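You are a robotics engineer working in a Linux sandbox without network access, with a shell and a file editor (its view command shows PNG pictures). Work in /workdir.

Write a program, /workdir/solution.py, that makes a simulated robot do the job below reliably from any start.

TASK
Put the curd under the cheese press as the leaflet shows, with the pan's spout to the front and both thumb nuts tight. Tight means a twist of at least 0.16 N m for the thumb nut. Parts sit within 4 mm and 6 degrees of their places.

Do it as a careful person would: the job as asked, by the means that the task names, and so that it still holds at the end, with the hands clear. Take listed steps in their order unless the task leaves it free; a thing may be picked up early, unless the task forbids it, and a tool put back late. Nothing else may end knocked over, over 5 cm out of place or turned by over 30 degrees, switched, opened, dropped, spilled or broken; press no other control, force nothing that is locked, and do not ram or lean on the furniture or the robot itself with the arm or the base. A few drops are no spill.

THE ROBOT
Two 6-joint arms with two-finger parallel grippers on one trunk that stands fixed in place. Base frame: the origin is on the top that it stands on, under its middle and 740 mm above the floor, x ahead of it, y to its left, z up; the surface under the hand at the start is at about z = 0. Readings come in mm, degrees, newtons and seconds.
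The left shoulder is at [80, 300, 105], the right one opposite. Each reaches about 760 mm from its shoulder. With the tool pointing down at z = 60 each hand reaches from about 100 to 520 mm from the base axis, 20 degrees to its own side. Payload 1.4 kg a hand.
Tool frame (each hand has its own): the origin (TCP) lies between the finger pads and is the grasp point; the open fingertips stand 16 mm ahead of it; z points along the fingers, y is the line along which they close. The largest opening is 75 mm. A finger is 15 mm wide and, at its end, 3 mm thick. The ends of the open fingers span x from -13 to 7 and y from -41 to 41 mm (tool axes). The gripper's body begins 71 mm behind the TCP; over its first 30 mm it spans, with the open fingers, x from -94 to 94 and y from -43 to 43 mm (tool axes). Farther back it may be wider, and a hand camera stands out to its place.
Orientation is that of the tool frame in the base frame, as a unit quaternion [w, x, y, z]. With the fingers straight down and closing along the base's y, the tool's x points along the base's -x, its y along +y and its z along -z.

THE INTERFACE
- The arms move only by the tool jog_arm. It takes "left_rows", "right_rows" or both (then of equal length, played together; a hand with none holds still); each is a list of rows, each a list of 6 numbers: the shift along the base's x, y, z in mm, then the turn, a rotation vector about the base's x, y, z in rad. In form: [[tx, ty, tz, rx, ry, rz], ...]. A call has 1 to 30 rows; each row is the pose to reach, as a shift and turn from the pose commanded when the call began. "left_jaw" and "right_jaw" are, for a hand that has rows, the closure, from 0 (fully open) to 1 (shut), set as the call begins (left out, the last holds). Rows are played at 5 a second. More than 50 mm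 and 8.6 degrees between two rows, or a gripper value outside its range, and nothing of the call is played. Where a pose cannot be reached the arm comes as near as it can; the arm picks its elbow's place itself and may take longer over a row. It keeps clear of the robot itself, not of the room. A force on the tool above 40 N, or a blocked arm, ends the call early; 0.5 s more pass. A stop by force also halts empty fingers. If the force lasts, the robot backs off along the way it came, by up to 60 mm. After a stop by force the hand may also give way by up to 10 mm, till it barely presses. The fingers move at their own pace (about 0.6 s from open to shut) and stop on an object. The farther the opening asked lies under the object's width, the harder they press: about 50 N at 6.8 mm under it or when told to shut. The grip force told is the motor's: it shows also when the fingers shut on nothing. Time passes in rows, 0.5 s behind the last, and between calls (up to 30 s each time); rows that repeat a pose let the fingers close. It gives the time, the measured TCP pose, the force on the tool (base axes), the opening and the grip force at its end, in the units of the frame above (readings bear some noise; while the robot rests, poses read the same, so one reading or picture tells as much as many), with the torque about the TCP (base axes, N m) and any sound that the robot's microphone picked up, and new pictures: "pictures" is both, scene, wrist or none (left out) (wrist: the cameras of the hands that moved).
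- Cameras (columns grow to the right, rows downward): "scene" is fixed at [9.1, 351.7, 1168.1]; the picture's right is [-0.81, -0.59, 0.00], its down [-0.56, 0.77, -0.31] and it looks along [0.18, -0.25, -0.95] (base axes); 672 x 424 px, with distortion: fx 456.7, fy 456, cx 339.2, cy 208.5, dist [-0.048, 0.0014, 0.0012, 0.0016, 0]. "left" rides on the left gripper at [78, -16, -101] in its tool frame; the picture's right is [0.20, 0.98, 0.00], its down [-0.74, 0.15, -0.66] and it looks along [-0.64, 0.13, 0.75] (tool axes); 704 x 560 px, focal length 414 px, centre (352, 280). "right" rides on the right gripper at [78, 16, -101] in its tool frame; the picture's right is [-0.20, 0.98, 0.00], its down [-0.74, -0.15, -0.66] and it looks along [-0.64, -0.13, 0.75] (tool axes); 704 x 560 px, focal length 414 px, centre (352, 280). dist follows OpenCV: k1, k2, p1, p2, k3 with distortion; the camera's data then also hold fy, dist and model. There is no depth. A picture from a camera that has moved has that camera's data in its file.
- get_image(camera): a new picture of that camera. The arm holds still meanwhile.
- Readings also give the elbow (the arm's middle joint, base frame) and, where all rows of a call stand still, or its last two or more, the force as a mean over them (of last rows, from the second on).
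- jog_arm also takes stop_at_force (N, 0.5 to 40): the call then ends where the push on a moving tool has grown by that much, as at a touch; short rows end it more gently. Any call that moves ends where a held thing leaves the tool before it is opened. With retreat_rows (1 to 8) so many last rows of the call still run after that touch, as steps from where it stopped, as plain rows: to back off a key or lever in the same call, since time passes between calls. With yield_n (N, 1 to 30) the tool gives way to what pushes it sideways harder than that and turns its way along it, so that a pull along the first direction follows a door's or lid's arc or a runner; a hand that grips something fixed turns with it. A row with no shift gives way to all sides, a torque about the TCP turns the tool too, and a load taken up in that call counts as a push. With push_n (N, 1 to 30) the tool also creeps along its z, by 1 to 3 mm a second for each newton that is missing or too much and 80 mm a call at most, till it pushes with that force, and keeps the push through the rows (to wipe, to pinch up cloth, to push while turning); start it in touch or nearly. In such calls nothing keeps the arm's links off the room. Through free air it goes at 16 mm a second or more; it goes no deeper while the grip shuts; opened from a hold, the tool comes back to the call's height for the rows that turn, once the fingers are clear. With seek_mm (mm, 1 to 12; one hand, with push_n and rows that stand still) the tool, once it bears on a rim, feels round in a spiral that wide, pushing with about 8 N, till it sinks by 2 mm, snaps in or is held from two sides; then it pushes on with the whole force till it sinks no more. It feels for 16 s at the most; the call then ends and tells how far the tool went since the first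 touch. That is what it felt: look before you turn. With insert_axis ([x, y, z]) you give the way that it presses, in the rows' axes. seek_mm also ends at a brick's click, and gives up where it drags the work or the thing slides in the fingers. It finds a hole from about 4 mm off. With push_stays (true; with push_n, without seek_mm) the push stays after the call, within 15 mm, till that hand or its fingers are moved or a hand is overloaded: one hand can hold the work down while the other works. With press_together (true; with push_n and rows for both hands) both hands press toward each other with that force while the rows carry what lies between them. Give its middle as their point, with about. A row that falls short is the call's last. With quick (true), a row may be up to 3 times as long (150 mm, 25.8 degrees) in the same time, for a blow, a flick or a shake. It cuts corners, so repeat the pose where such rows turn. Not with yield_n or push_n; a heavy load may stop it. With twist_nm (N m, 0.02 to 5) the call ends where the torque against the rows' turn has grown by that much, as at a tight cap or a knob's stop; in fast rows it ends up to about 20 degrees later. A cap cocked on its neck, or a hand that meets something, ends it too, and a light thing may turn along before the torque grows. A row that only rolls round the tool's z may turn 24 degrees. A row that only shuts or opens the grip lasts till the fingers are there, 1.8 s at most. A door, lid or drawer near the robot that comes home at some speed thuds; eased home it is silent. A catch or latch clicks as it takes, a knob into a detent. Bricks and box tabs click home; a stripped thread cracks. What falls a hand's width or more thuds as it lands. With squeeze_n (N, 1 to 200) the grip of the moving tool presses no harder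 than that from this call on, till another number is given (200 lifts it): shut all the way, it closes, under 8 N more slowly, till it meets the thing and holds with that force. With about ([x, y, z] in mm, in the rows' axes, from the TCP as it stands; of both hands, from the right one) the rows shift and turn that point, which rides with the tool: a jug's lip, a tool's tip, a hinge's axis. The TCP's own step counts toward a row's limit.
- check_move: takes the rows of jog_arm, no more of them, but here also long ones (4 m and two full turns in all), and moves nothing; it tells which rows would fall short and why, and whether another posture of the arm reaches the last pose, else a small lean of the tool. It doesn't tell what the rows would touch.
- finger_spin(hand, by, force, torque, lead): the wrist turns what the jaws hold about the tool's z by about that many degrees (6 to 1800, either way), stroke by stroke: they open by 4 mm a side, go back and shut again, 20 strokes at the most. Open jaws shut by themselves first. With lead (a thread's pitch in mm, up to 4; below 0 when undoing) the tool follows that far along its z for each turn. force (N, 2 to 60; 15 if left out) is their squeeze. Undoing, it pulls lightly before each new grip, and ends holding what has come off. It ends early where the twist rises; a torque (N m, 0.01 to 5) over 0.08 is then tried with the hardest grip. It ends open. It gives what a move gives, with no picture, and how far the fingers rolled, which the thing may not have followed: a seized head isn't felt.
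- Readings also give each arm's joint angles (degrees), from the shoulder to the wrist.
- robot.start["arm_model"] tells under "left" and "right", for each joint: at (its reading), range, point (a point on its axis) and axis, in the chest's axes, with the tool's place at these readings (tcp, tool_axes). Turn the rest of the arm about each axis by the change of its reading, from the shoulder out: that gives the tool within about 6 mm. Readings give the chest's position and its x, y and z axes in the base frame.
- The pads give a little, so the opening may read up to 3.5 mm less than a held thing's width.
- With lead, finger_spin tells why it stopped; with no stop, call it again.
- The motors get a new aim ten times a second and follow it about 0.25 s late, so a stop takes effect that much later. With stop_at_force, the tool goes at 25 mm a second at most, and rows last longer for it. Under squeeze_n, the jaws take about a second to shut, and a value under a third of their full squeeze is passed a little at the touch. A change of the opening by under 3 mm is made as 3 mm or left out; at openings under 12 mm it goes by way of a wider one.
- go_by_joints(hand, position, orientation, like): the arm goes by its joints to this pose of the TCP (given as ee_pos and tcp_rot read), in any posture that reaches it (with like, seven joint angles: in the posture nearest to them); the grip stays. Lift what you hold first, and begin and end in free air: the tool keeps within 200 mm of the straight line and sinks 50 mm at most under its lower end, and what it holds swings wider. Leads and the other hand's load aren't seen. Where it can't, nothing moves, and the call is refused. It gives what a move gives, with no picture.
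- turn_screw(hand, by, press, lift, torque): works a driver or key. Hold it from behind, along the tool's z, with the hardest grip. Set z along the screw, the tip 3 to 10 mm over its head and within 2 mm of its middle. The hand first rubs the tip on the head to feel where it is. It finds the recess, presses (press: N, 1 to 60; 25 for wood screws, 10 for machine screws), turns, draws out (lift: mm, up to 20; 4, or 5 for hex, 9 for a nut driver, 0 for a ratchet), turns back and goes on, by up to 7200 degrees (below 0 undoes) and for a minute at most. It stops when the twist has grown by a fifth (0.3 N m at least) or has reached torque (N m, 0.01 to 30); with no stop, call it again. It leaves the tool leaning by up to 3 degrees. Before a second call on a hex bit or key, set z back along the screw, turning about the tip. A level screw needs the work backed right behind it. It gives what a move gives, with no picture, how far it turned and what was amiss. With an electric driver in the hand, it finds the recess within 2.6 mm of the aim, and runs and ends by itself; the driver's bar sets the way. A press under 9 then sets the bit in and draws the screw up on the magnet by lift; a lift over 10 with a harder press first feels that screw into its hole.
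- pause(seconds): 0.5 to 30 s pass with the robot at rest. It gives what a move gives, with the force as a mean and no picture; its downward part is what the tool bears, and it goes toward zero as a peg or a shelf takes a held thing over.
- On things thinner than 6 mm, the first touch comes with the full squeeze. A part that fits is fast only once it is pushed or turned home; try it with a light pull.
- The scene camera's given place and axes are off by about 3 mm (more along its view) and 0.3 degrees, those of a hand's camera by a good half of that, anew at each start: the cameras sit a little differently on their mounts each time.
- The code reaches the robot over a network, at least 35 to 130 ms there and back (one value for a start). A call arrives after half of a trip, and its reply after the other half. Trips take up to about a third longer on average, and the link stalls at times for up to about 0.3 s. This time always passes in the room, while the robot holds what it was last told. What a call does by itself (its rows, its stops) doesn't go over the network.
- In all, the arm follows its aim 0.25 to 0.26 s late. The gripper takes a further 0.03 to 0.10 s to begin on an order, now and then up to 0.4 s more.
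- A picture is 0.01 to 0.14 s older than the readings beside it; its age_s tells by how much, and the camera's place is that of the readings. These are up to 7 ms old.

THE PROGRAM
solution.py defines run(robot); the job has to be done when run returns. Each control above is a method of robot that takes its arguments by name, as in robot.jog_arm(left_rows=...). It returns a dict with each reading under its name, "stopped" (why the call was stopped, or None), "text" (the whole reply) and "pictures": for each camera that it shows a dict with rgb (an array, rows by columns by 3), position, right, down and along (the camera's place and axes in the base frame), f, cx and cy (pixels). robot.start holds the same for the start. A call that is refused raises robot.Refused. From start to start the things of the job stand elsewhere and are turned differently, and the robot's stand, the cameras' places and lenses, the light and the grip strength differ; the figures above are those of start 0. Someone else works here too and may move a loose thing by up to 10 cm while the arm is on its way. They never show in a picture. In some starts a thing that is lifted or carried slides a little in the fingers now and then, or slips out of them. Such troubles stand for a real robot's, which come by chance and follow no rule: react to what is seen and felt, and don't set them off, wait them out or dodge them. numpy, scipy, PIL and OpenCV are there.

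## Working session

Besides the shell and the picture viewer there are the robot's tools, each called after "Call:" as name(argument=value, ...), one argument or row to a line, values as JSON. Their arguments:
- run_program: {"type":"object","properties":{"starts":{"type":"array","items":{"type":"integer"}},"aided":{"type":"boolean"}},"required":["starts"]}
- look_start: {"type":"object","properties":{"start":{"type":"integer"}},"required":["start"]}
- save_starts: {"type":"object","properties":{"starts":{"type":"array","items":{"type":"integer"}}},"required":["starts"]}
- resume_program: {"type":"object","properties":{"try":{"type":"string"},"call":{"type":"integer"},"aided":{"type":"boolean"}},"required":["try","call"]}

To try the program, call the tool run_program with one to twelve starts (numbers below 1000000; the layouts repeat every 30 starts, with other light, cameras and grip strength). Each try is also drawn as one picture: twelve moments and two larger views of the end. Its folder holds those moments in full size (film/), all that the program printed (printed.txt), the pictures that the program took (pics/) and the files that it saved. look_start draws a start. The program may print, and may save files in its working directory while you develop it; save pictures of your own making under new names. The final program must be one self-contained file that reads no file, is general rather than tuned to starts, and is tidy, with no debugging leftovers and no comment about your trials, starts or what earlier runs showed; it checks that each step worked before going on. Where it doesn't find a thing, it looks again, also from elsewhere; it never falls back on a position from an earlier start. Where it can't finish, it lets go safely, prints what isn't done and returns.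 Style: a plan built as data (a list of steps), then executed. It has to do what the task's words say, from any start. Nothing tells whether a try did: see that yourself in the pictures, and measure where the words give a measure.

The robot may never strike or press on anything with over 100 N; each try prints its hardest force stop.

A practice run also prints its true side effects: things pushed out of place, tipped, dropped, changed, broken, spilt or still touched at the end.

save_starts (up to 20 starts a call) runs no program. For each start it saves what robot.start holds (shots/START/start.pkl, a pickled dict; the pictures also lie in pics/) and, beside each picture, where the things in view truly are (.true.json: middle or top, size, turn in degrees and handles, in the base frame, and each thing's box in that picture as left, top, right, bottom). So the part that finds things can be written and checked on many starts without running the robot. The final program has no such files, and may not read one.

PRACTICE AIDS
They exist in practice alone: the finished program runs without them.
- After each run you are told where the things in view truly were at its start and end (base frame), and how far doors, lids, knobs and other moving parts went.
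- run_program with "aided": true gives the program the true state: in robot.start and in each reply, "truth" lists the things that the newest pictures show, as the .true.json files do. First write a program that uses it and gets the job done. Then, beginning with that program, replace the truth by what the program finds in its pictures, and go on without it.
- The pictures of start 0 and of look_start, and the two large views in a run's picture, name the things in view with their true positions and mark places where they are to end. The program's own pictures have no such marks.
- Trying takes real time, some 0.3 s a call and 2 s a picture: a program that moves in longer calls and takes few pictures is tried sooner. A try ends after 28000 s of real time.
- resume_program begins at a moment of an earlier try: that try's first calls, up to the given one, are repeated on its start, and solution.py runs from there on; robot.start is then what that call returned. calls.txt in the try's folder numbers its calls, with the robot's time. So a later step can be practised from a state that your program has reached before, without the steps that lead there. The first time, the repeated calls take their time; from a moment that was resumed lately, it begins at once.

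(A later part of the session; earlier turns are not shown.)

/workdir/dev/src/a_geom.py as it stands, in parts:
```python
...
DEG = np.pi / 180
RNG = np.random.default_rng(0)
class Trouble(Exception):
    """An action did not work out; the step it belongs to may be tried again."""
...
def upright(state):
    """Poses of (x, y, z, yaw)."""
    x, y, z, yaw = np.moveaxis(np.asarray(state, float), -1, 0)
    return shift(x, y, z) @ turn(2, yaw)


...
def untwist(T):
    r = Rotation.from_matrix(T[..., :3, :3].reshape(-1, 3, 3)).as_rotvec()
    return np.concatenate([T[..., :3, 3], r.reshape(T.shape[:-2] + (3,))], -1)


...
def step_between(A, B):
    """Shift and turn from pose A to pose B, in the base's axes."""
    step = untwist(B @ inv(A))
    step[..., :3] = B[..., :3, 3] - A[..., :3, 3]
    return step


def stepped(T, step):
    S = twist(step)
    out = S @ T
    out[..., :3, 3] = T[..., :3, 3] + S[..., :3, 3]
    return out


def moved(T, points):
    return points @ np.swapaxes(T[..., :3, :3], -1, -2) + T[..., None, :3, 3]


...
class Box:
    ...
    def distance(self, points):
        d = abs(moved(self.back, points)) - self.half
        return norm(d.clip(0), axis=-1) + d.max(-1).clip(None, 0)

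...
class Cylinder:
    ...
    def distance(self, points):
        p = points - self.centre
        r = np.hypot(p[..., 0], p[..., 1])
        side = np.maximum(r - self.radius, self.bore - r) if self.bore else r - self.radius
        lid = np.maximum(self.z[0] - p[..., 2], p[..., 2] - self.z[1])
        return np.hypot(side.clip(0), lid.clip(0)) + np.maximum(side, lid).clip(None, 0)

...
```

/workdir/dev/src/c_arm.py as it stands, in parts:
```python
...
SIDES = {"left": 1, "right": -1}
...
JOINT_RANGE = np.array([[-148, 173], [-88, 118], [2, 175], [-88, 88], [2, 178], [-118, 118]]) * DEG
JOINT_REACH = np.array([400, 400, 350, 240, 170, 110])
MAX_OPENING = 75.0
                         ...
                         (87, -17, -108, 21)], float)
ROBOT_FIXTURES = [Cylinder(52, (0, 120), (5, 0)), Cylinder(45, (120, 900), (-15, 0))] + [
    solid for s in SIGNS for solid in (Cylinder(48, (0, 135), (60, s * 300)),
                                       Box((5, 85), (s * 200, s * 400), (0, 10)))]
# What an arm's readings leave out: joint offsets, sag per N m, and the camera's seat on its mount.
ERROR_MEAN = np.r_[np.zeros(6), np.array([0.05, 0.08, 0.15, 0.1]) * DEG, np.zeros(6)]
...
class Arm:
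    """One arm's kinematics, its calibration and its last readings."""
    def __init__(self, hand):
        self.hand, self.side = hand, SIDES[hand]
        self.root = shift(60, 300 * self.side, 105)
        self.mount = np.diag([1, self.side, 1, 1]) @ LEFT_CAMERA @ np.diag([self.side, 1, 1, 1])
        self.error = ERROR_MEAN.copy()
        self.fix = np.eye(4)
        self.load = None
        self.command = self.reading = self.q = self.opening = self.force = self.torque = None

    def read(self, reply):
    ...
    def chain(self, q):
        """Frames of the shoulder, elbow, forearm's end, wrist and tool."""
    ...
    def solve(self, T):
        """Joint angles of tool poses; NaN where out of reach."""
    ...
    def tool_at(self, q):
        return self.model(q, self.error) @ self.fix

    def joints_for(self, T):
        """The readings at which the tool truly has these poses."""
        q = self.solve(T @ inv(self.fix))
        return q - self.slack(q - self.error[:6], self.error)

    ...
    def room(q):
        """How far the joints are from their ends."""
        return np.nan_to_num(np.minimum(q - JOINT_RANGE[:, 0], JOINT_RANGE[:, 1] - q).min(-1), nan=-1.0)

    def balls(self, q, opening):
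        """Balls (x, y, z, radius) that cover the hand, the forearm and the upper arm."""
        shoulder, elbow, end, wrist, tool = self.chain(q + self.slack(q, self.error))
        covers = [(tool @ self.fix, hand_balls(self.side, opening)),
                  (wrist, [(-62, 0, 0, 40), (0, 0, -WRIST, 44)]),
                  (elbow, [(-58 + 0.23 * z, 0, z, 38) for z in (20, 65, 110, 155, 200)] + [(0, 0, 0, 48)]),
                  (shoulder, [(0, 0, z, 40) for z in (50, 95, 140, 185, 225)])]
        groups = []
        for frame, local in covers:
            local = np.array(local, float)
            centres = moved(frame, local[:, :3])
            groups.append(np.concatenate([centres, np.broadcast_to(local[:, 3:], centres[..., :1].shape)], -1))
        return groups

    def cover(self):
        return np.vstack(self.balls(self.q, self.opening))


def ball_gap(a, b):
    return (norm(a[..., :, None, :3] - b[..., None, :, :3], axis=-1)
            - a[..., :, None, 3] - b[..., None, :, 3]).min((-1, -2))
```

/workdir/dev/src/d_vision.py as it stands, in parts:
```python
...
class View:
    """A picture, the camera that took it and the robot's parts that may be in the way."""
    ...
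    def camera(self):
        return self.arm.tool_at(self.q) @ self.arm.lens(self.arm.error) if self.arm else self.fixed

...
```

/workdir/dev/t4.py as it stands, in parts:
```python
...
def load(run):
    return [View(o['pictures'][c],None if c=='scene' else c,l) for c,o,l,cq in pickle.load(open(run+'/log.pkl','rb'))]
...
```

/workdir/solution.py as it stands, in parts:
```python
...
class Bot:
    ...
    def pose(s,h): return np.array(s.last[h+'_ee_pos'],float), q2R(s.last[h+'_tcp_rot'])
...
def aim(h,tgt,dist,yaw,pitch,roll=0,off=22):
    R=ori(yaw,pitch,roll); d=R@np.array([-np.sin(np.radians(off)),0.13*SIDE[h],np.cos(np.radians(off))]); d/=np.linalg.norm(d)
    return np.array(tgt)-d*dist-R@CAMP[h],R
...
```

View /workdir/start0/pics/000_scene.png

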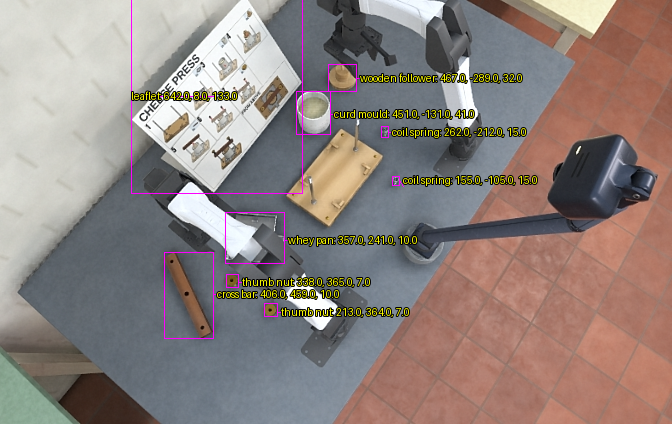

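```bash
cd /workdir; cat dev/base.py; cat dev/mont.py; cat solution.py | tail -60; cat shots/0/pics/000_scene.true.json | head -60; ls shots/0 shots/0/pics; cat runs/007_start0/printed.txt | tail -30
```

```text
import numpy as np, pickle
from scipy.spatial.transform import Rotation as Rot
np.set_printoptions(precision=1, suppress=True, linewidth=200)
def q2R(q): return Rot.from_quat([q[1],q[2],q[3],q[0]]).as_matrix()
def R2q(R):
    q=Rot.from_matrix(R).as_quat(); return [q[3],q[0],q[1],q[2]]
DOWN=np.diag([-1.,1,-1])
def ori(yaw=0,pitch=0,roll=0):
    return Rot.from_euler('ZYX',[yaw,-pitch,roll],degrees=True).as_matrix()@DOWN
class Bot:
    def __init__(s,robot):
        s.r=robot; s.last=robot.start; s.log=[]
    def cmdq(s,h):
        if not hasattr(s,'cq'): s.cq={k:np.array([0,26,75,79,90,0.]) for k in SIDE}; s.cq={k:np.delete(s.last[k+'_joint angles'],2) for k in SIDE}
        return s.cq[h]
    def pose(s,h): return np.array(s.last[h+'_ee_pos'],float), q2R(s.last[h+'_tcp_rot'])
    def call(s,name,**k):
        o=getattr(s.r,name)(**k)
        if 'left_ee_pos' in o: s.last=o
        return o
    def move(s,h,p=None,R=None,step=40,jaw=None,hold=1,**k):
        p0,R0=s.pose(h)
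        d=np.zeros(3) if p is None else np.array(p,float)-p0
        rv=np.zeros(3) if R is None else Rot.from_matrix(R@R0.T).as_rotvec()
        n=int(max(1,np.ceil(np.linalg.norm(d)/step),np.ceil(np.degrees(np.linalg.norm(rv))/8)))
        rows=[list(np.r_[d,rv]*min(1,(i+1)/n)) for i in range(n+hold)]
        if jaw is not None: k[h+'_jaw']=jaw
        o=s.call('jog_arm',**{h+'_rows':rows},**k)
        p1,R1=s.pose(h)
        print(h,'to',p,'at',p1,'rot err',None if R is None else np.degrees(Rot.from_matrix(R@R1.T).as_rotvec()),'F',o[h+'_ft_force'],'J',o[h+'_joint angles'],o['stopped'])
        return o
    def pic(s,c):
        o=s.r.get_image(camera=c)
        s.log.append((c,o,{k:v for k,v in s.last.items() if k!='pictures'},dict(getattr(s,'cq',{}))))
        return o
    def save(s): pickle.dump(s.log,open('log.pkl','wb'))
CAMP={'left':np.array([78,-16,-101.]),'right':np.array([78,16,-101.])}
def radial(h,p): return np.degrees(np.arctan2(p[1]-300*SIDE[h],p[0]-60))
def goq(s,h,q,jaw=None,hold=2,**k):
    q0=s.cmdq(h); q=np.array(q,float)
    p0,R0=fk(h,q0)
    for n in range(1,200):
        P=[fk(h,q0+(q-q0)*i/n) for i in range(n+1)]
        if all(np.linalg.norm(a[0]-b[0])<40 and Rot.from_matrix(a[1]@b[1].T).magnitude()<np.radians(8) for a,b in zip(P,P[1:])): break
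    P=P[1:]+[P[-1]]*hold
    while P:
        rows=[list(np.r_[p-p0,Rot.from_matrix(R@R0.T).as_rotvec()]) for p,R in P[:30]]; p0,R0=P[:30][-1]; P=P[30:]
        if jaw is not None: k[h+'_jaw']=jaw
        o=s.call('jog_arm',**{h+'_rows':rows},**k)
    p1,R1=s.pose(h); p,R=fk(h,q); s.cq[h]=q
    print(h,'goq',p,'err',p-p1,'dir',np.sign(q-q0),'qerr',np.round(q-ik(h,p1,R1),2).tolist(),'F',o[h+'_ft_force'],o['stopped'])
    return o
def gop(s,h,p,R,**k):
    q=ik(h,p,R)
    if margin(q)<0: print('UNREACH',h,p,q); return None
    return goq(s,h,q,**k)
Bot.goq=goq; Bot.gop=gop
def aim(h,tgt,dist,yaw,pitch,roll=0,off=22):
    R=ori(yaw,pitch,roll); d=R@np.array([-np.sin(np.radians(off)),0.13*SIDE[h],np.cos(np.radians(off))]); d/=np.linalg.norm(d)
    return np.array(tgt)-d*dist-R@CAMP[h],R
import sys, cv2, numpy as np
def mont(files,out,cols=2,scale=1.0):
    ims=[]
    for f in files:
        im=cv2.imread(f)
        if im is None: continue
        if 'left' in f or 'right' in f:
            im=im[::-1,::-1].copy() if '--flip' in sys.argv else im
        im=cv2.resize(im,None,fx=scale,fy=scale,interpolation=cv2.INTER_AREA if scale<1 else cv2.INTER_CUBIC)
        cv2.putText(im,f.split('/')[-1][:-4],(5,18),0,0.55,(0,0,255),2)
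        ims.append(im)
    H=max(i.shape[0] for i in ims); W=max(i.shape[1] for i in ims)
    rows=(len(ims)+cols-1)//cols
    M=np.zeros((rows*H,cols*W,3),np.uint8)
    for k,i in enumerate(ims): M[k//cols*H:k//cols*H+i.shape[0],k%cols*W:k%cols*W+i.shape[1]]=i
    cv2.imwrite(out,M)
if __name__=='__main__':
    a=[x for x in sys.argv[1:] if not x.startswith('--')]
    mont(a[3:],a[0],int(a[1]),float(a[2]))
        rv=np.zeros(3) if R is None else Rot.from_matrix(R@R0.T).as_rotvec()
        n=int(max(1,np.ceil(np.linalg.norm(d)/step),np.ceil(np.degrees(np.linalg.norm(rv))/8)))
        rows=[list(np.r_[d,rv]*min(1,(i+1)/n)) for i in range(n+hold)]
        if jaw is not None: k[h+'_jaw']=jaw
        o=s.call('jog_arm',**{h+'_rows':rows},**k)
        p1,R1=s.pose(h)
        print(h,'to',p,'at',p1,'rot err',None if R is None else np.degrees(Rot.from_matrix(R@R1.T).as_rotvec()),'F',o[h+'_ft_force'],'J',o[h+'_joint angles'],o['stopped'])
        return o
    def pic(s,c):
        o=s.r.get_image(camera=c)
        s.log.append((c,o,{k:v for k,v in s.last.items() if k!='pictures'},dict(getattr(s,'cq',{}))))
        return o
    def save(s): pickle.dump(s.log,open('log.pkl','wb'))
CAMP={'left':np.array([78,-16,-101.]),'right':np.array([78,16,-101.])}
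def radial(h,p): return np.degrees(np.arctan2(p[1]-300*SIDE[h],p[0]-60))
def goq(s,h,q,jaw=None,hold=2,**k):
    q0=s.cmdq(h); q=np.array(q,float)
    p0,R0=fk(h,q0)
    for n in range(1,200):
        P=[fk(h,q0+(q-q0)*i/n) for i in range(n+1)]
        if all(np.linalg.norm(a[0]-b[0])<40 and Rot.from_matrix(a[1]@b[1].T).magnitude()<np.radians(8) for a,b in zip(P,P[1:])): break
    P=P[1:]+[P[-1]]*hold
    while P:
        rows=[list(np.r_[p-p0,Rot.from_matrix(R@R0.T).as_rotvec()]) for p,R in P[:30]]; p0,R0=P[:30][-1]; P=P[30:]
        if jaw is not None: k[h+'_jaw']=jaw
        o=s.call('jog_arm',**{h+'_rows':rows},**k)
    p1,R1=s.pose(h); p,R=fk(h,q); s.cq[h]=q
    print(h,'goq',p,'err',p-p1,'dir',np.sign(q-q0),'qerr',np.round(q-ik(h,p1,R1),2).tolist(),'F',o[h+'_ft_force'],o['stopped'])
    return o
def gop(s,h,p,R,**k):
    q=ik(h,p,R)
    if margin(q)<0: print('UNREACH',h,p,q); return None
    return goq(s,h,q,**k)
Bot.goq=goq; Bot.gop=gop
def aim(h,tgt,dist,yaw,pitch,roll=0,off=22):
    R=ori(yaw,pitch,roll); d=R@np.array([-np.sin(np.radians(off)),0.13*SIDE[h],np.cos(np.radians(off))]); d/=np.linalg.norm(d)
    return np.array(tgt)-d*dist-R@CAMP[h],R
def run(robot):
    import time
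    np.set_printoptions(precision=2)
    b=Bot(robot); h='left'
    b.goq('left',[0,0,70,70,90,0],jaw=1)
    b.gop(h,[280,130,240],ori(-45,25))
    def step(dq,n=1):
        p0,R0=fk(h,b.cq[h]); b.cq[h]=b.cq[h]+dq; p,R=fk(h,b.cq[h])
        o=b.call('jog_arm',left_rows=[list(np.r_[p-p0,Rot.from_matrix(R@R0.T).as_rotvec()])]*n)
        p1,R1=b.pose(h); q=ik(h,p1,R1)
        return q,p1,o
    q0=b.cq[h].copy(); t=time.time()
    for d in [0]*2+[.15]*10+[-.15]*14+[0.5,0,0,-0.5,0,0,1,0,-1,0]:
        q,p1,o=step(np.ones(6)*d); print(round(o['time'],1),round((b.cq[h]-q0)[0],2),q-q0,o['left_ft_force'],o['left_wrist_torque'])
    print(time.time()-t)
    b.gop(h,[300,260,200],ori(0,20)); b.gop(h,[250,250,100],ori(-10,0))
    b.gop(h,[200,220,30],ori(-20,0))
    for k in range(14):
        o=b.call('jog_arm',left_rows=[[0,0,-2 if k<13 else 26,0,0,0]]*2); print(30-2*k-2,o['left_ee_pos'],o['left_ft_force'],o['stopped'])
    o=b.call('jog_arm',left_rows=[[0,0,-10*i,0,0,0] for i in (1,2,3)],stop_at_force=3); print(o['text'])
    for k in range(3):
        o=b.call('jog_arm',left_rows=[[0,0,0,0,0,0]]*2); print(o['left_ee_pos'],o['left_ft_force'],o['stopped'])
    o=b.call('jog_arm',left_rows=[[0,0,20,0,0,0]]*2); print(o['left_ee_pos'],o['left_ft_force'],o['stopped'])
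{"time_s": 0.0, "things": [{"name": "whey pan", "centre": [357.0, 241.0, 10.0], "size": [128.0, 142.0, 20.0], "yaw": -58.0, "tilt": 0, "foot_top_z": [0.0, 20.0], "box": [225, 212, 284, 263]}, {"name": "curd mould", "centre": [451.0, -131.0, 41.0], "size": [90.0, 90.0, 82.0], "yaw": -114.0, "tilt": 0, "foot_top_z": [0.0, 82.0], "box": [296, 91, 330, 134]}, {"name": "wooden follower", "centre": [467.0, -289.0, 32.0], "size": [82.0, 82.0, 63.0], "yaw": 40.0, "tilt": 0, "foot_top_z": [0.0, 63.0], "box": [328, 64, 356, 91]}, {"name": "cross bar", "centre": [406.0, 459.0, 10.0], "size": [230.0, 30.0, 20.0], "yaw": 156.0, "tilt": 0, "foot_top_z": [0.0, 20.0], "box": [164, 252, 213, 338]}, {"name": "coil spring", "centre": [155.0, -105.0, 15.0], "size": [18.0, 18.0, 30.0], "yaw": -171.0, "tilt": 0, "foot_top_z": [0.0, 30.0], "box": [392, 176, 399, 185]}, {"name": "coil spring", "centre": [262.0, -212.0, 15.0], "size": [18.0, 18.0, 30.0], "yaw": -6.0, "tilt": 0, "foot_top_z": [0.0, 30.0], "box": [381, 126, 388, 137]}, {"name": "thumb nut", "centre": [213.0, 364.0, 7.0], "size": [30.0, 30.0, 14.0], "yaw": 73.0, "tilt": 0, "foot_top_z": [0.0, 14.0], "box": [264, 303, 277, 316]}, {"name": "thumb nut", "centre": [338.0, 365.0, 7.0], "size": [30.0, 30.0, 14.0], "yaw": 90.0, "tilt": 0, "foot_top_z": [0.0, 14.0], "box": [226, 274, 238, 287]}, {"name": "leaflet", "centre": [642.0, 8.0, 133.0], "size": [420.0, 193.0, 265.0], "yaw": -87.0, "tilt": 0, "foot_top_z": [0.0, 265.0], "box": [131, -5, 302, 193]}]}shots/0:
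pics
start.pkl

shots/0/pics:
000_left.json
000_left.png
000_left.true.json
000_right.json
000_right.png
000_right.true.json
000_scene.json
000_scene.png
000_scene.true.json
left goq [333.5 252.7 128.2] err [-0.5 -0.9  0.6] dir [ 1. -1.  1. -1. -1. -1.] qerr [0.11, -0.53, 0.38, -0.34, -0.17, -0.12] F [0.2, 0.3, -0.6] None
left goq [287.2 238.3 120.5] err [-0.1 -0.6 -0.1] dir [ 1. -1.  1. -1.  1.  1.] qerr [0.38, -0.32, 0.31, -0.33, 0.46, 0.44] F [0.4, -0.9, -0.1] None
left goq [370.7 422.1 151.1] err [-0.  -0.4 -0.2] dir [-1.  1. -1.  1. -1. -1.] qerr [0.08, 0.16, -0.17, 0.22, -0.01, -0.16] F [-0.9, 0.4, 0.0] None
left goq [395.8 451.1 111.3] err [ 0.5  0.4 -0.6] dir [ 1.  1. -1.  1. -1. -1.] qerr [-0.03, 0.13, -0.06, -0.0, -0.09, -0.55] F [-1.6, -0.8, -1.1] None
left goq [416.4 460.   92.9] err [ 0.6  1.5 -0.3] dir [-1.  1. -1. -1.  0.  1.] qerr [-0.21, 0.11, -0.11, -0.13, -0.1, 0.31] F [-0.7, -0.9, -1.0] None
left goq [353.8 362.6  62.3] err [0.2 0.3 1.6] dir [ 1. -1.  1. -1.  0. -1.] qerr [0.03, -0.35, 0.02, -0.03, 0.08, -0.25] F [-0.2, 0.4, 0.3] None
left goq [348.  377.5  62.3] err [0.8 1.  1.1] dir [-1. -1.  1. -1.  0.  1.] qerr [-0.15, -0.08, -0.19, 0.01, -0.05, -0.0] F [-0.6, 1.0, 0.4] None
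left goq [371.4 366.7  53.9] err [ 0.2 -0.2 -1.1] dir [ 1.  1. -1.  1. -1. -1.] qerr [0.04, 0.39, -0.25, 0.17, -0.05, -0.21] F [-0.9, -0.1, 0.5] None
left goq [310.3 349.8  74.5] err [ 0.5 -1.   0.3] dir [ 1. -1.  1. -1.  1.  1.] qerr [0.34, -0.17, 0.11, -0.19, 0.22, 0.25] F [1.5, 0.4, 0.4] None
left goq [290. 365.  40.] err [-0.  -0.2 -1.1] dir [-1. -1.  1. -1. -1. -1.] qerr [-0.03, 0.2, 0.13, -0.21, -0.14, -0.12] F [1.0, -0.4, 1.3] None
left goq [410.4 300.  296.8] err [ 0.3  1.4 -0.6] dir [ 1.  1. -1.  1.  1.  1.] qerr [-0.28, 0.25, -0.23, 0.22, -0.14, -0.11] F [-0.4, -0.2, -0.1] None
UNREACH right [ 466.7 -277.9  122.1] [ 3.  46.1 40.5 93.4 90.   1.4]
right goq [ 464.7 -269.7  120.7] err [-0.3 -0.4 -0.6] dir [ 1.  1. -1.  1.  1.  1.] qerr [0.04, 0.1, -0.02, 0.14, 0.27, 0.25] F [0.4, 0.4, -0.4] None
UNREACH right [ 459.6 -280.7  122.1] [  6.4  39.8  51.4  88.7  90.  -35.2]
right goq [ 420.5 -277.9  120.2] err [-1.2  0.9  2. ] dir [ 1. -1.  1. -1. -1. -1.] qerr [0.01, -0.44, 0.08, 0.17, -0.39, -0.28] F [-0.3, 0.2, 0.8] None
UNREACH right [ 429.9 -125.2  169.4] [ 25.2  48.3  23.9 102.8  90.2   1.8]
UNREACH right [ 437.5 -110.4  159.1] [25.1 40.3 40.7 92.8 97.8 51.3]
right goq [ 403.7 -138.   150.2] err [ 1.1  2.5 -0.4] dir [ 1.  1. -1.  1. -1. -1.] qerr [0.38, 0.85, -1.02, 0.59, 0.3, 0.25] F [-0.3, 0.3, -0.9] None
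right goq [ 410.4 -300.   296.8] err [ 0.2 -0.2  2.3] dir [-1. -1. -1.  1. -1. -1.] qerr [-0.11, 0.12, -0.63, 0.27, -0.18, -0.05] F [-0.2, 0.0, -1.3] None
right goq [ 280. -250.  150.] err [-2.4  0.2 -0.2] dir [ 1. -1.  1.  1.  0.  1.] qerr [0.27, -0.16, 0.26, 0.28, 0.16, 0.04] F [0.8, 0.2, 0.2] None
right goq [ 277.  -206.5   70.3] err [-1.3  1.3 -1.6] dir [ 1.  1.  1. -1.  0.  1.] qerr [0.52, 0.23, 0.17, -0.03, 0.36, 0.83] F [0.5, 0.1, 1.2] None
right goq [ 276.5 -218.7   70.3] err [-1.8 -0.6  0. ] dir [-1. -1.  1.  1.  0.  1.] qerr [-0.16, -0.27, 0.29, 0.17, -0.13, 0.14] F [1.1, 0.2, 0.4] None
right goq [ 245.  -204.4   78.2] err [ 0.   0.1 -0.6] dir [ 1. -1.  1. -1.  1. -1.] qerr [0.62, 0.12, 0.1, -0.11, 0.78, 0.19] F [0.7, -0.5, -0.3] None
right goq [ 280. -250.  150.] err [ 0.7 -0.3  0.3] dir [-1.  1. -1.  1. -1. -1.] qerr [-0.01, 0.37, -0.39, 0.27, 0.07, -0.24] F [-1.1, 0.6, -0.6] None
right goq [ 410.4 -300.   296.8] err [1.2 0.1 0.9] dir [-1.  1. -1. -1.  0. -1.] qerr [0.0, -0.02, -0.01, -0.34, -0.12, -0.32] F [0.0, 0.3, -0.7] None
left goq [330. 130. 300.] err [-1.6 -0.2 -0.3] dir [ 1. -1.  1. -1. -1. -1.] qerr [0.03, -0.36, 0.44, -0.06, -0.21, -0.47] F [0.1, -0.3, 0.8] None
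right goq [ 330. -230.  300.] err [ 0.8  0.6 -2.4] dir [ 1. -1.  1. -1.  1.  1.] qerr [0.18, -0.02, 0.61, -0.46, 0.27, 0.21] F [-0.2, 0.0, 0.3] None
left goq [330. 130. 330.] err [-1.9 -0.  -0. ] dir [-1. -1.  1. -1. -1.  1.] qerr [-0.13, -0.28, 0.54, -0.74, -0.62, 0.62] F [-0.3, 0.6, 0.2] None
right goq [ 330. -230.  300.] err [-0.3  0.6 -0.2] dir [-1. -1.  1. -1. -1.  1.] qerr [-0.1, -0.33, 0.46, -0.42, -0.38, 0.14] F [-0.7, 0.2, 0.5] None
right goq [ 330. -230.  300.] err [0.1 0.2 1.1] dir [ 1.  1. -1.  1.  1. -1.] qerr [0.38, 0.1, -0.08, 0.07, 0.68, -0.32] F [0.5, -0.7, -0.6] None
```

```bash
cd /workdir; python dev/mont.py dev/m0.png 3 0.9 $(for s in 1 2 3 7 10 13 19 22 28; do echo shots/$s/pics/000_scene.png; done)
```

```text
(no output)
```

View /workdir/dev/m0.png

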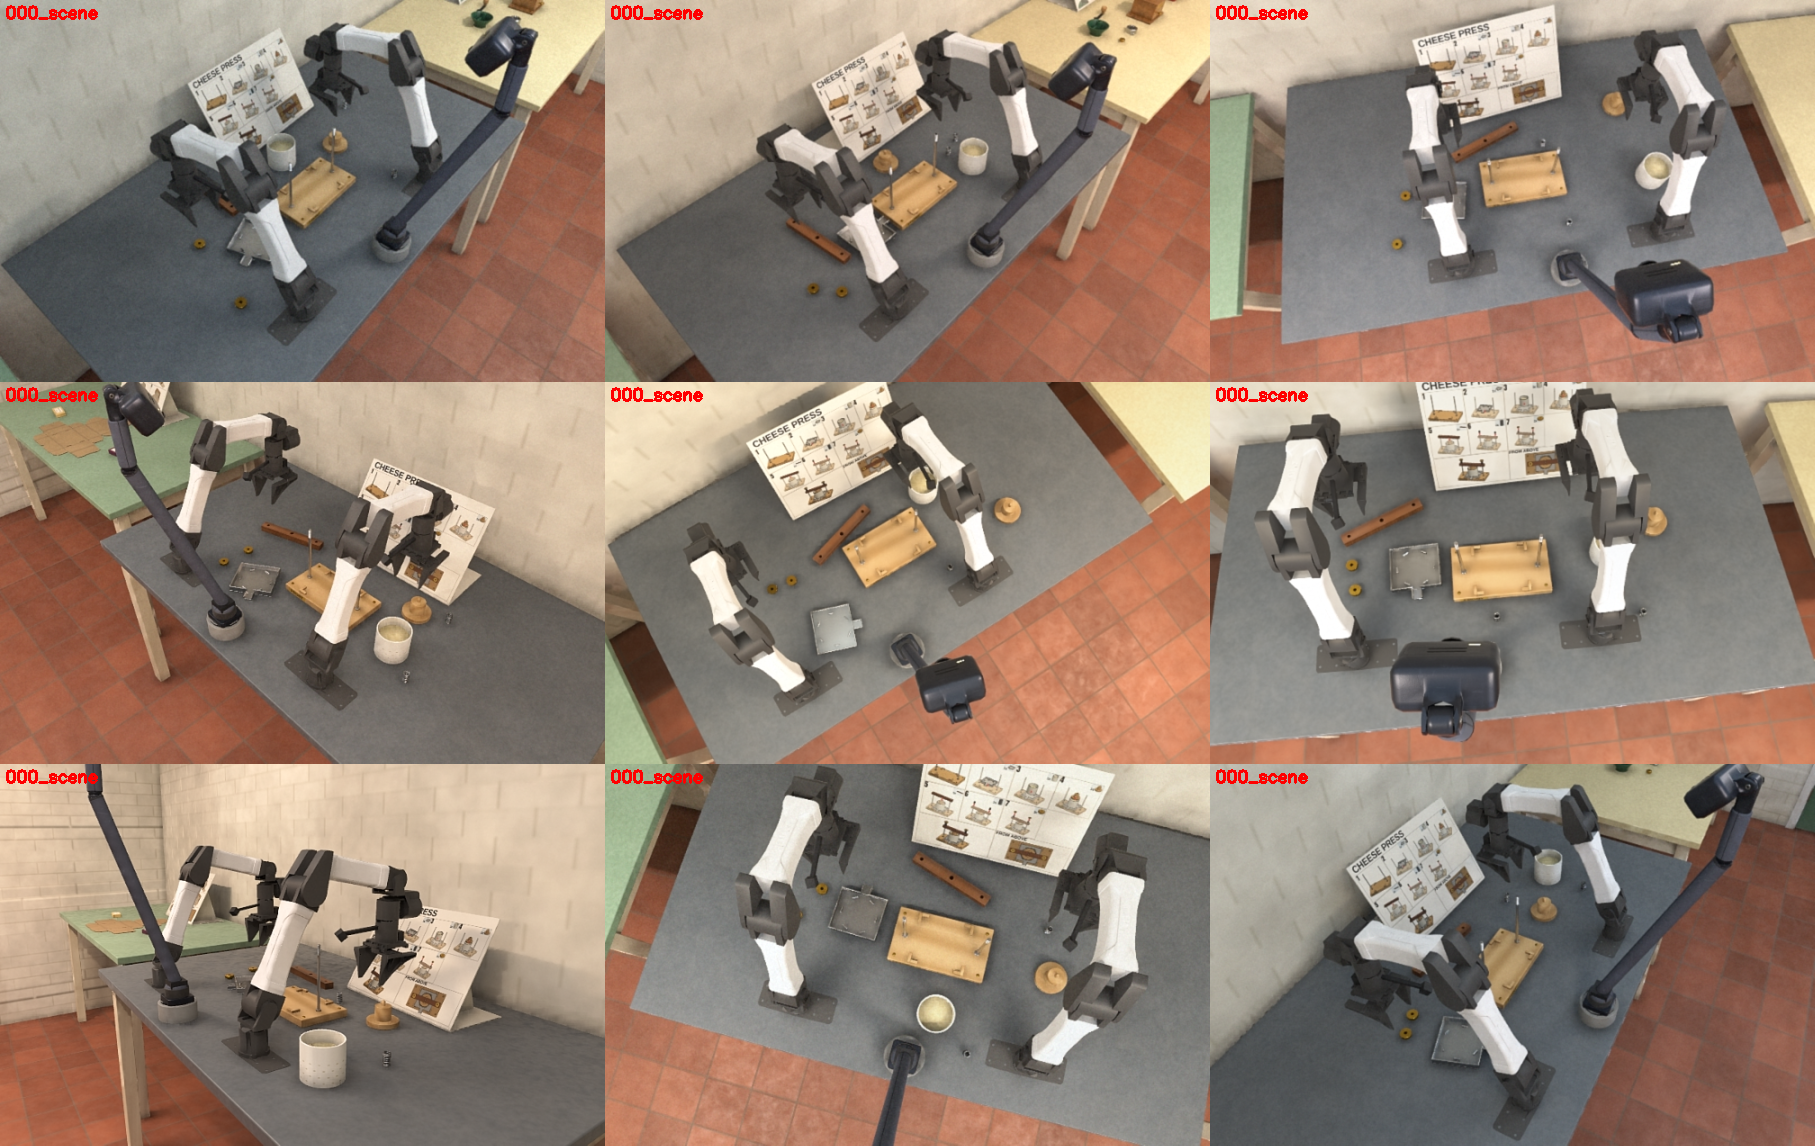

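```bash
cd /workdir/dev; python - <<'E'
import re
s=open('src/c_arm.py').read()
a=s.index('ROBOT_FIXTURES'); b=s.index('# What an arm')
s=s[:a]+'''FIXTURE_BALLS = np.array([(-3, 0, 15, 55)] + [(-3 - 0.4 * z, 0, z, 38) for z in range(60, 700, 40)]
                         + [(60, s * 300, z, 52) for s in SIGNS for z in (25, 70, 110)]
                         + [(x, s * y, -12, 31) for s in SIGNS for x in (38, 82) for y in range(215, 400, 34)], float)
'''+s[b:]
s=s.replace("self.command = self.reading","self.aim = self.reading")
s=s.replace("[(0, 0, z, 40) for z in (50,","[(0, 0, z, 38) for z in (50,")
open('src/c_arm.py','w').write(s)
E
cat > t11.py <<'E'
exec(open('/workdir/dev/lib.py').read())
a=Arm('left')
from scipy.optimize import minimize
for q in ([0,-15,80,70,90,0],[0,-5,78,85,130,90],[0,-5,78,85,50,90],[0,-5,78,85,130,-90],[0,-5,78,85,50,-90],[0,-25,95,84,55,90],[0,-25,95,84,125,-90],[0,-20,85,84,55,100],[0,-20,85,84,125,-100],[0,-20,85,84,55,-100],[0,-20,85,84,125,100]):
    q=np.array(q)*DEG; T=a.tool_at(q); C=T@a.mount
    out=[]
    for u,v in ((0,0),(704,0),(704,430),(0,430),(352,215)):
        d=C[:3,:3]@[(u-352)/413,(v-280)/413,1]; out.append((C[:2,3]-d[:2]*C[2,3]/min(d[2],-1e-2)).round())
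    B=np.vstack(a.balls(q,0)[:2])
    print(q/DEG,'tcp',T[:3,3].round(),'cam',C[:3,3].round(),'low',(B[:,2]-B[:,3]).min().round(),'maxx',(B[:,0]+B[:,3]).max().round(),*out)
E
python t11.py
```

```text
[  0. -15.  80.  70.  90.   0.] tcp [347. 300. 314.] cam [220. 284. 332.] low 298.0 maxx 379.0 [ 773. -134.] [528. 610.] [29692. 34243.] [ 37918. -21138.] [1537.  431.]
[  0.  -5.  78.  85. 130.  90.] tcp [359. 373. 281.] cam [364. 249. 313.] low 265.0 maxx 401.0 [1207. 1092.] [243. 445.] [-662. 1186.] [15742. 36583.] [ 378. 1134.]
[ 0. -5. 78. 85. 50. 90.] tcp [339. 159. 334.] cam [307. 165. 458.] low 307.0 maxx 401.0 [1013. -158.] [ 117. -151.] [ 61. 256.] [893. 458.] [431.  95.]
[  0.  -5.  78.  85. 130. -90.] tcp [339. 441. 334.] cam [278. 435. 447.] low 307.0 maxx 401.0 [164. 612.] [1245. 1114.] [1575.  196.] [205. 257.] [511. 509.]
[  0.  -5.  78.  85.  50. -90.] tcp [359. 227. 281.] cam [334. 351. 301.] low 265.0 maxx 401.0 [181.  35.] [950. -49.] [ 28155. -26632.] [-21052. -34621.] [ 589. -764.]
[  0. -25.  95.  84.  55.  90.] tcp [259. 169. 316.] cam [219. 163. 438.] low 297.0 maxx 307.0 [ 982. -104.] [ 90. -88.] [ 15. 275.] [898. 553.] [372. 135.]
[  0. -25.  95.  84. 125. -90.] tcp [259. 431. 316.] cam [190. 437. 424.] low 297.0 maxx 307.0 [121. 567.] [1205. 1043.] [1880.   31.] [143. 231.] [451. 467.]
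[  0. -20.  85.  84.  55. 100.] tcp [288. 169. 354.] cam [250. 167. 476.] low 328.0 maxx 319.0 [1116.  -52.] [ 136. -169.] [ 12. 227.] [873. 610.] [415. 126.]
[   0.  -20.   85.   84.  125. -100.] tcp [288. 431. 354.] cam [221. 438. 463.] low 328.0 maxx 319.0 [159. 624.] [1468. 1016.] [1787. -127.] [141. 258.] [504. 465.]
[   0.  -20.   85.   84.   55. -100.] tcp [314. 240. 311.] cam [293. 363. 342.] low 296.0 maxx 325.0 [212. 126.] [1452. -394.] [ 24568. -35080.] [-561. -827.] [ 513. -596.]
[  0. -20.  85.  84. 125. 100.] tcp [314. 360. 311.] cam [318. 241. 361.] low 296.0 maxx 341.0 [1757. 1756.] [271. 384.] [-181.  644.] [ 9614. 45779.] [349. 948.]
```

```bash
cd /workdir/dev; cat > src/f_cell.py <<'E'
# ---------------------------------------------------------------- moving and looking

ROW_MM, ROW_TURN, MAX_ROWS = 40.0, 7.5 * DEG, 30
TRAVEL_GAP = 20.0
REST = np.array([-35, -20, 85, 84, 55, 100]) * DEG


def joint_distance(a, b):
    return norm((a - b) * JOINT_REACH, axis=-1)


def joint_line(a, b, step=15.0):
    return np.linspace(a, b, int(joint_distance(a, b) / step) + 2)


def pose_line(A, B, count=8):
    step = step_between(A, B)
    return np.array([stepped(A, step * share) for share in np.linspace(0, 1, count)])


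def eased(poses, pace):
    """Rows of poses along a path, starting and ending gently, cut into calls."""
    steps = step_between(poses[:-1], poses[1:])
    cost = np.maximum(norm(steps[:, :3], axis=1) / ROW_MM, norm(steps[:, 3:], axis=1) / ROW_TURN) / pace
    along = np.r_[0, np.cumsum(cost + 1e-6)]
    bounds = np.linspace(0, along[-1], int(along[-1] / (MAX_ROWS - 7)) + 2)
    for first, last in zip(bounds, bounds[1:]):
        speeds = np.r_[0.4, np.ones(int(last - first)), 0.6, 0.25, 0.08] if last - first > 0.3 else np.ones(1)
        marks = np.interp(first + (last - first) * np.cumsum(speeds) / speeds.sum(), along, np.arange(len(along)))
        index = np.minimum(marks.astype(int), len(steps) - 1)
        rows = [stepped(poses[i], steps[i] * (mark - i)) for i, mark in zip(index, marks)]
        yield np.array(rows + rows[-1:])


class Cell:
    """The robot and the things around it: safe moves and pictures."""

    def __init__(self, robot):
        self.robot = robot
        self.arms = [Arm(hand) for hand in SIDES]
        self.things = []
        for arm in self.arms:
            arm.read(robot.start)
            arm.aim = arm.reading

    def other(self, arm):
        return self.arms[arm is self.arms[0]]

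    def call(self, control, **arguments):
        reply = getattr(self.robot, control)(**arguments)
        for arm in self.arms:
            arm.read(reply)
        return reply

    def play(self, arm, poses, jaw=None, **options):
        """Play rows of read poses. Returns why the call was stopped, or None."""
        if jaw is not None:
            options[arm.hand + "_jaw"] = float(np.clip(1 - jaw / MAX_OPENING, 0, 1))
        options[arm.hand + "_rows"] = step_between(arm.aim, poses).round(5).tolist()
        reply = self.call("jog_arm", **options)
        arm.aim = arm.reading if reply["stopped"] else poses[-1]
        return reply["stopped"]

    def follow(self, arm, joints, pace=1.0, **options):
        """Move through these joint angles. Returns why the move was stopped, or None."""
        if arm.room(joints[-1]) < -2 * DEG or np.isnan(joints).any():
            raise Trouble("the way is out of reach")
        for rows in eased(np.concatenate([arm.aim[None], arm.chain(joints)[4]]), pace):
            stopped = self.play(arm, rows, **options)
            if stopped:
                return stopped
        return None

    def glide(self, arm, pose, pace=0.5, **options):
        """Move the tool's aim straight to a true pose."""
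        line = pose_line(arm.tool_at(arm.solve(arm.aim)), pose)
        return self.follow(arm, arm.joints_for(line[1:]), pace, **options)

    def settle(self, arm, pose, within=0.7, tries=4):
        """Bring the tool itself to a true pose, in free air."""
        for _ in range(tries):
            miss = step_between(arm.tool, pose)
            if norm(miss[:3]) < within and norm(miss[3:]) < within * 0.8 * DEG:
                break
            arm.aim = arm.reading
            if self.glide(arm, pose):
                raise Trouble("the hand met something")

    def jaw(self, arm, opening, **options):
        self.play(arm, np.array([arm.aim] * 4), jaw=opening, **options)

    def look(self, arm=None):
        """A new picture from a hand's camera, or else from the scene camera."""
        name = arm.hand if arm else "scene"
        picture = self.robot.get_image(camera=name)["pictures"][name]
        covers = [a.cover() for a in self.arms if a is not arm]
        if arm:
            covers += arm.balls(arm.q, arm.opening)[3:]
        return View(picture, arm, np.vstack(covers + [FIXTURE_BALLS]))

    def clearance(self, arm, joints, opening=None, skip=(), carried=True):
        """For each row of joint angles, the least gap between the arm, with its load, and the rest."""
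        hand, wrist, fore, upper = arm.balls(joints, arm.opening if opening is None else opening)
        if arm.load and carried:
            points = moved(arm.tool_at(joints) @ arm.load.pose, arm.load.body)
            hand = np.concatenate([hand, np.pad(points, ((0, 0), (0, 0), (0, 1)))], 1)
        outer = np.concatenate([hand, wrist, fore], 1)
        every = np.concatenate([outer, upper], 1)
        gaps = [(every[..., 2] - every[..., 3]).min(1), ball_gap(outer, FIXTURE_BALLS), ball_gap(hand, upper),
                ball_gap(every, self.other(arm).cover()) - 10]
        gaps += [(thing.distance(outer[..., :3]) - outer[..., 3]).min(1)
                 for thing in self.things if thing is not arm.load and thing not in skip]
        return np.min(gaps, axis=0)

    def route(self, arm, goal, lean):
        """A path of joint angles that keeps clear and tips the load by no more than `lean`."""
        ends = np.array([arm.q, goal])
        end_gaps = self.clearance(arm, ends) - 3

        def safe(joints):
            need = (end_gaps + 0.15 * joint_distance(joints[:, None], ends)).min(1).clip(None, TRAVEL_GAP)
            fine = self.clearance(arm, joints) >= need
            if arm.load:
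                fine &= (arm.tool_at(joints) @ arm.load.pose)[:, 2, 2] > np.cos(lean)
            return fine

        if safe(joint_line(*ends)).all():
            return joint_line(*ends)
        for scatter in (0.6, 1.2, 2.0):
            nodes = self.waypoints(arm, ends, scatter)
            nodes = np.vstack([ends, nodes[safe(nodes)]])
            lengths = joint_distance(nodes[:, None], nodes)
            costs = lengths + 30 + lengths ** 2 / 4000
            checked = set()
            for _ in range(120):
                totals, before = dijkstra(costs, indices=1, return_predecessors=True)
                if np.isinf(totals[0]):
                    break
                path = [0]
                while path[-1] != 1:
                    path.append(before[path[-1]])
                for a, b in zip(path, path[1:]):
                    if (a, b) not in checked and not safe(joint_line(nodes[a], nodes[b])).all():
                        costs[a, b] = costs[b, a] = np.inf
                        break
                    checked.add((a, b))
                else:
                    return np.vstack([joint_line(nodes[a], nodes[b]) for a, b in zip(path, path[1:])])
        raise Trouble(f"no clear way for the {arm.hand} arm")

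    @staticmethod
    def waypoints(arm, ends, scatter, count=150):
        """Postures about the straight way, mostly higher; with a load, those that hold it upright."""
        joints = ends[0] + (ends[1] - ends[0]) * RNG.uniform(-0.3, 1.3, (6 * count, 1)).clip(0, 1)
        noise = RNG.normal(size=joints.shape) * scatter * RNG.uniform(0.2, 1, (len(joints), 1))
        if arm.load:
            poses = arm.tool_at(joints) @ arm.load.pose
            places = poses[:, :3, 3] + noise[:, :3] * [80, 80, 60] + [0, 0, 40]
            poses = upright(np.c_[places, np.arctan2(poses[:, 1, 0], poses[:, 0, 0]) + noise[:, 3] * 0.5])
            joints = arm.joints_for(poses @ inv(arm.load.pose))
            joints[:, 3] = joints[:, 3].clip(None, JOINT_RANGE[3, 1] - 3 * DEG)
        else:
            joints = joints + (noise * [20, 15, 15, 20, 15, 25] + [0, -12, 0, 0, 0, 0]) * DEG
        return joints[arm.room(joints) > 2 * DEG][:count]

    def travel(self, arm, goal, jaw=None, lean=20 * DEG):
        """Go through free air to these joint angles."""
        path = self.route(arm, goal, lean)
        arm.aim = arm.reading
        stopped = self.follow(arm, path, 0.7 if arm.load else 1.0, jaw=jaw)
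        if stopped:
            raise Trouble(f"the {arm.hand} arm was stopped: {stopped}")


E
python - <<'E'
s=open('/workdir/dev/src/a_geom.py').read()
s=s.replace('''    step = untwist(B @ inv(A))
''','''    step = untwist(B @ inv(A))
''')
open('/workdir/dev/src/a_geom.py','w').write(s)
s=open('/workdir/dev/src/c_arm.py').read()
s=s.replace('''    return (norm(a[..., :, None, :3] - b[..., None, :, :3], axis=-1)
            - a[..., :, None, 3] - b[..., None, :, 3]).min((-1, -2))
''','''    """The least gap between two sets of balls."""
    b = np.swapaxes(b, -1, -2)
    squares = (a[..., :3] ** 2).sum(-1, keepdims=True) + (b[..., :3, :] ** 2).sum(-2, keepdims=True)
    return (np.sqrt(abs(squares - 2 * a[..., :3] @ b[..., :3, :])) - a[..., 3:] - b[..., 3:, :]).min((-1, -2))
''')
open('/workdir/dev/src/c_arm.py','w').write(s)
E
cat > build.py <<'E'
"""build.py [extra files...]: concatenate src + extras into solution.py"""
import glob,sys
parts=[open(f).read() for f in sorted(glob.glob('/workdir/dev/src/*.py'))+sys.argv[1:]]
open('/workdir/solution.py','w').write(''.join(parts).rstrip()+'\n')
E
cat > x_log.py <<'E'

import pickle, time
np.set_printoptions(precision=2,suppress=True,linewidth=200)
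class Logged:
    def __init__(s,robot):
        s._r=robot; s.start=robot.start; s.Refused=robot.Refused; s.log=[('start',{},robot.start)]
    def __getattr__(s,name):
        def f(**k):
            o=getattr(s._r,name)(**k); s.log.append((name,k,o)); return o
        return f
    def save(s): pickle.dump(s.log,open('log.pkl','wb'))
E
cat > x_survey.py <<'E'
def run(robot):
    robot=Logged(robot); c=Cell(robot)
    try:
        for a in c.arms:
            c.travel(a,np.array([0,-10,75,75,90,0])*DEG,jaw=0)
            c.travel(a,REST+np.array([-40,0,0,0,0,0])*DEG)
        c.look()
        for a in c.arms:
            for q in ([-75,-20,85,84,55,100],[-35,-20,85,84,55,100],[5,-20,85,84,55,100],[40,-20,85,84,55,100],[65,-25,95,84,125,-90],[48,-30,112,82,90,0],[-35,-20,85,84,55,100]):
                q=np.array(q)*DEG
                c.travel(a,q); print(a.hand,(a.q-q)/DEG,step_between(a.reading,a.aim)[:3],a.force,a.torque)
                if len(robot.log)%1==0 and not (q[0]==-35*DEG and a.seen if hasattr(a,'seen') else False): c.look(a)
                if q[0]>0: a.seen=True
    finally: robot.save()
E
python build.py x_log.py x_survey.py; python - <<'E'
exec(open('/workdir/dev/lib.py').read())
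a=Arm('left')
for q in ([48,-30,112,82,90,0],[48,-30,100,84,90,0],[48,-10,85,85,90,0]):
    q=np.array(q)*DEG; T=a.tool_at(q); C=T@a.mount
    out=[]
    for u,v in ((0,0),(704,0),(704,430),(0,430),(352,215)):
        d=C[:3,:3]@[(u-352)/413,(v-280)/413,1]; out.append((C[:2,3]-d[:2]*C[2,3]/min(d[2],-1e-2)).round())
    B=np.vstack(a.balls(q,0)[:2])
    print(q/DEG,'tcp',T[:3,3].round(),'cam',C[:3,3].round(),'low',(B[:,2]-B[:,3]).min().round(),'maxx',(B[:,0]+B[:,3]).max().round(),*out)
E
```

```text
[ 48. -30. 112.  82.  90.   0.] tcp [157. 192. 182.] cam [ 77. 257. 259.] low 165.0 maxx 236.0 [33. 15.] [263. 338.] [1226.  304.] [  466. -1380.] [294.  78.]
[ 48. -30. 100.  84.  90.   0.] tcp [169. 179. 237.] cam [ 81. 253. 295.] low 220.0 maxx 233.0 [  61. -100.] [341. 311.] [2783.  303.] [  9610. -38749.] [428. -45.]
[ 48. -10.  85.  85.  90.   0.] tcp [217. 125. 243.] cam [134. 194. 313.] low 226.0 maxx 289.0 [  94. -128.] [378. 277.] [1871.  246.] [  920. -3055.] [432. -57.]
```

```bash
cd /workdir/dev; sed -i 's/\[48,-30,112,82,90,0\]/[48,-20,86,85,90,0]/' x_survey.py; python build.py x_log.py x_survey.py
```

```text
(no output)
```

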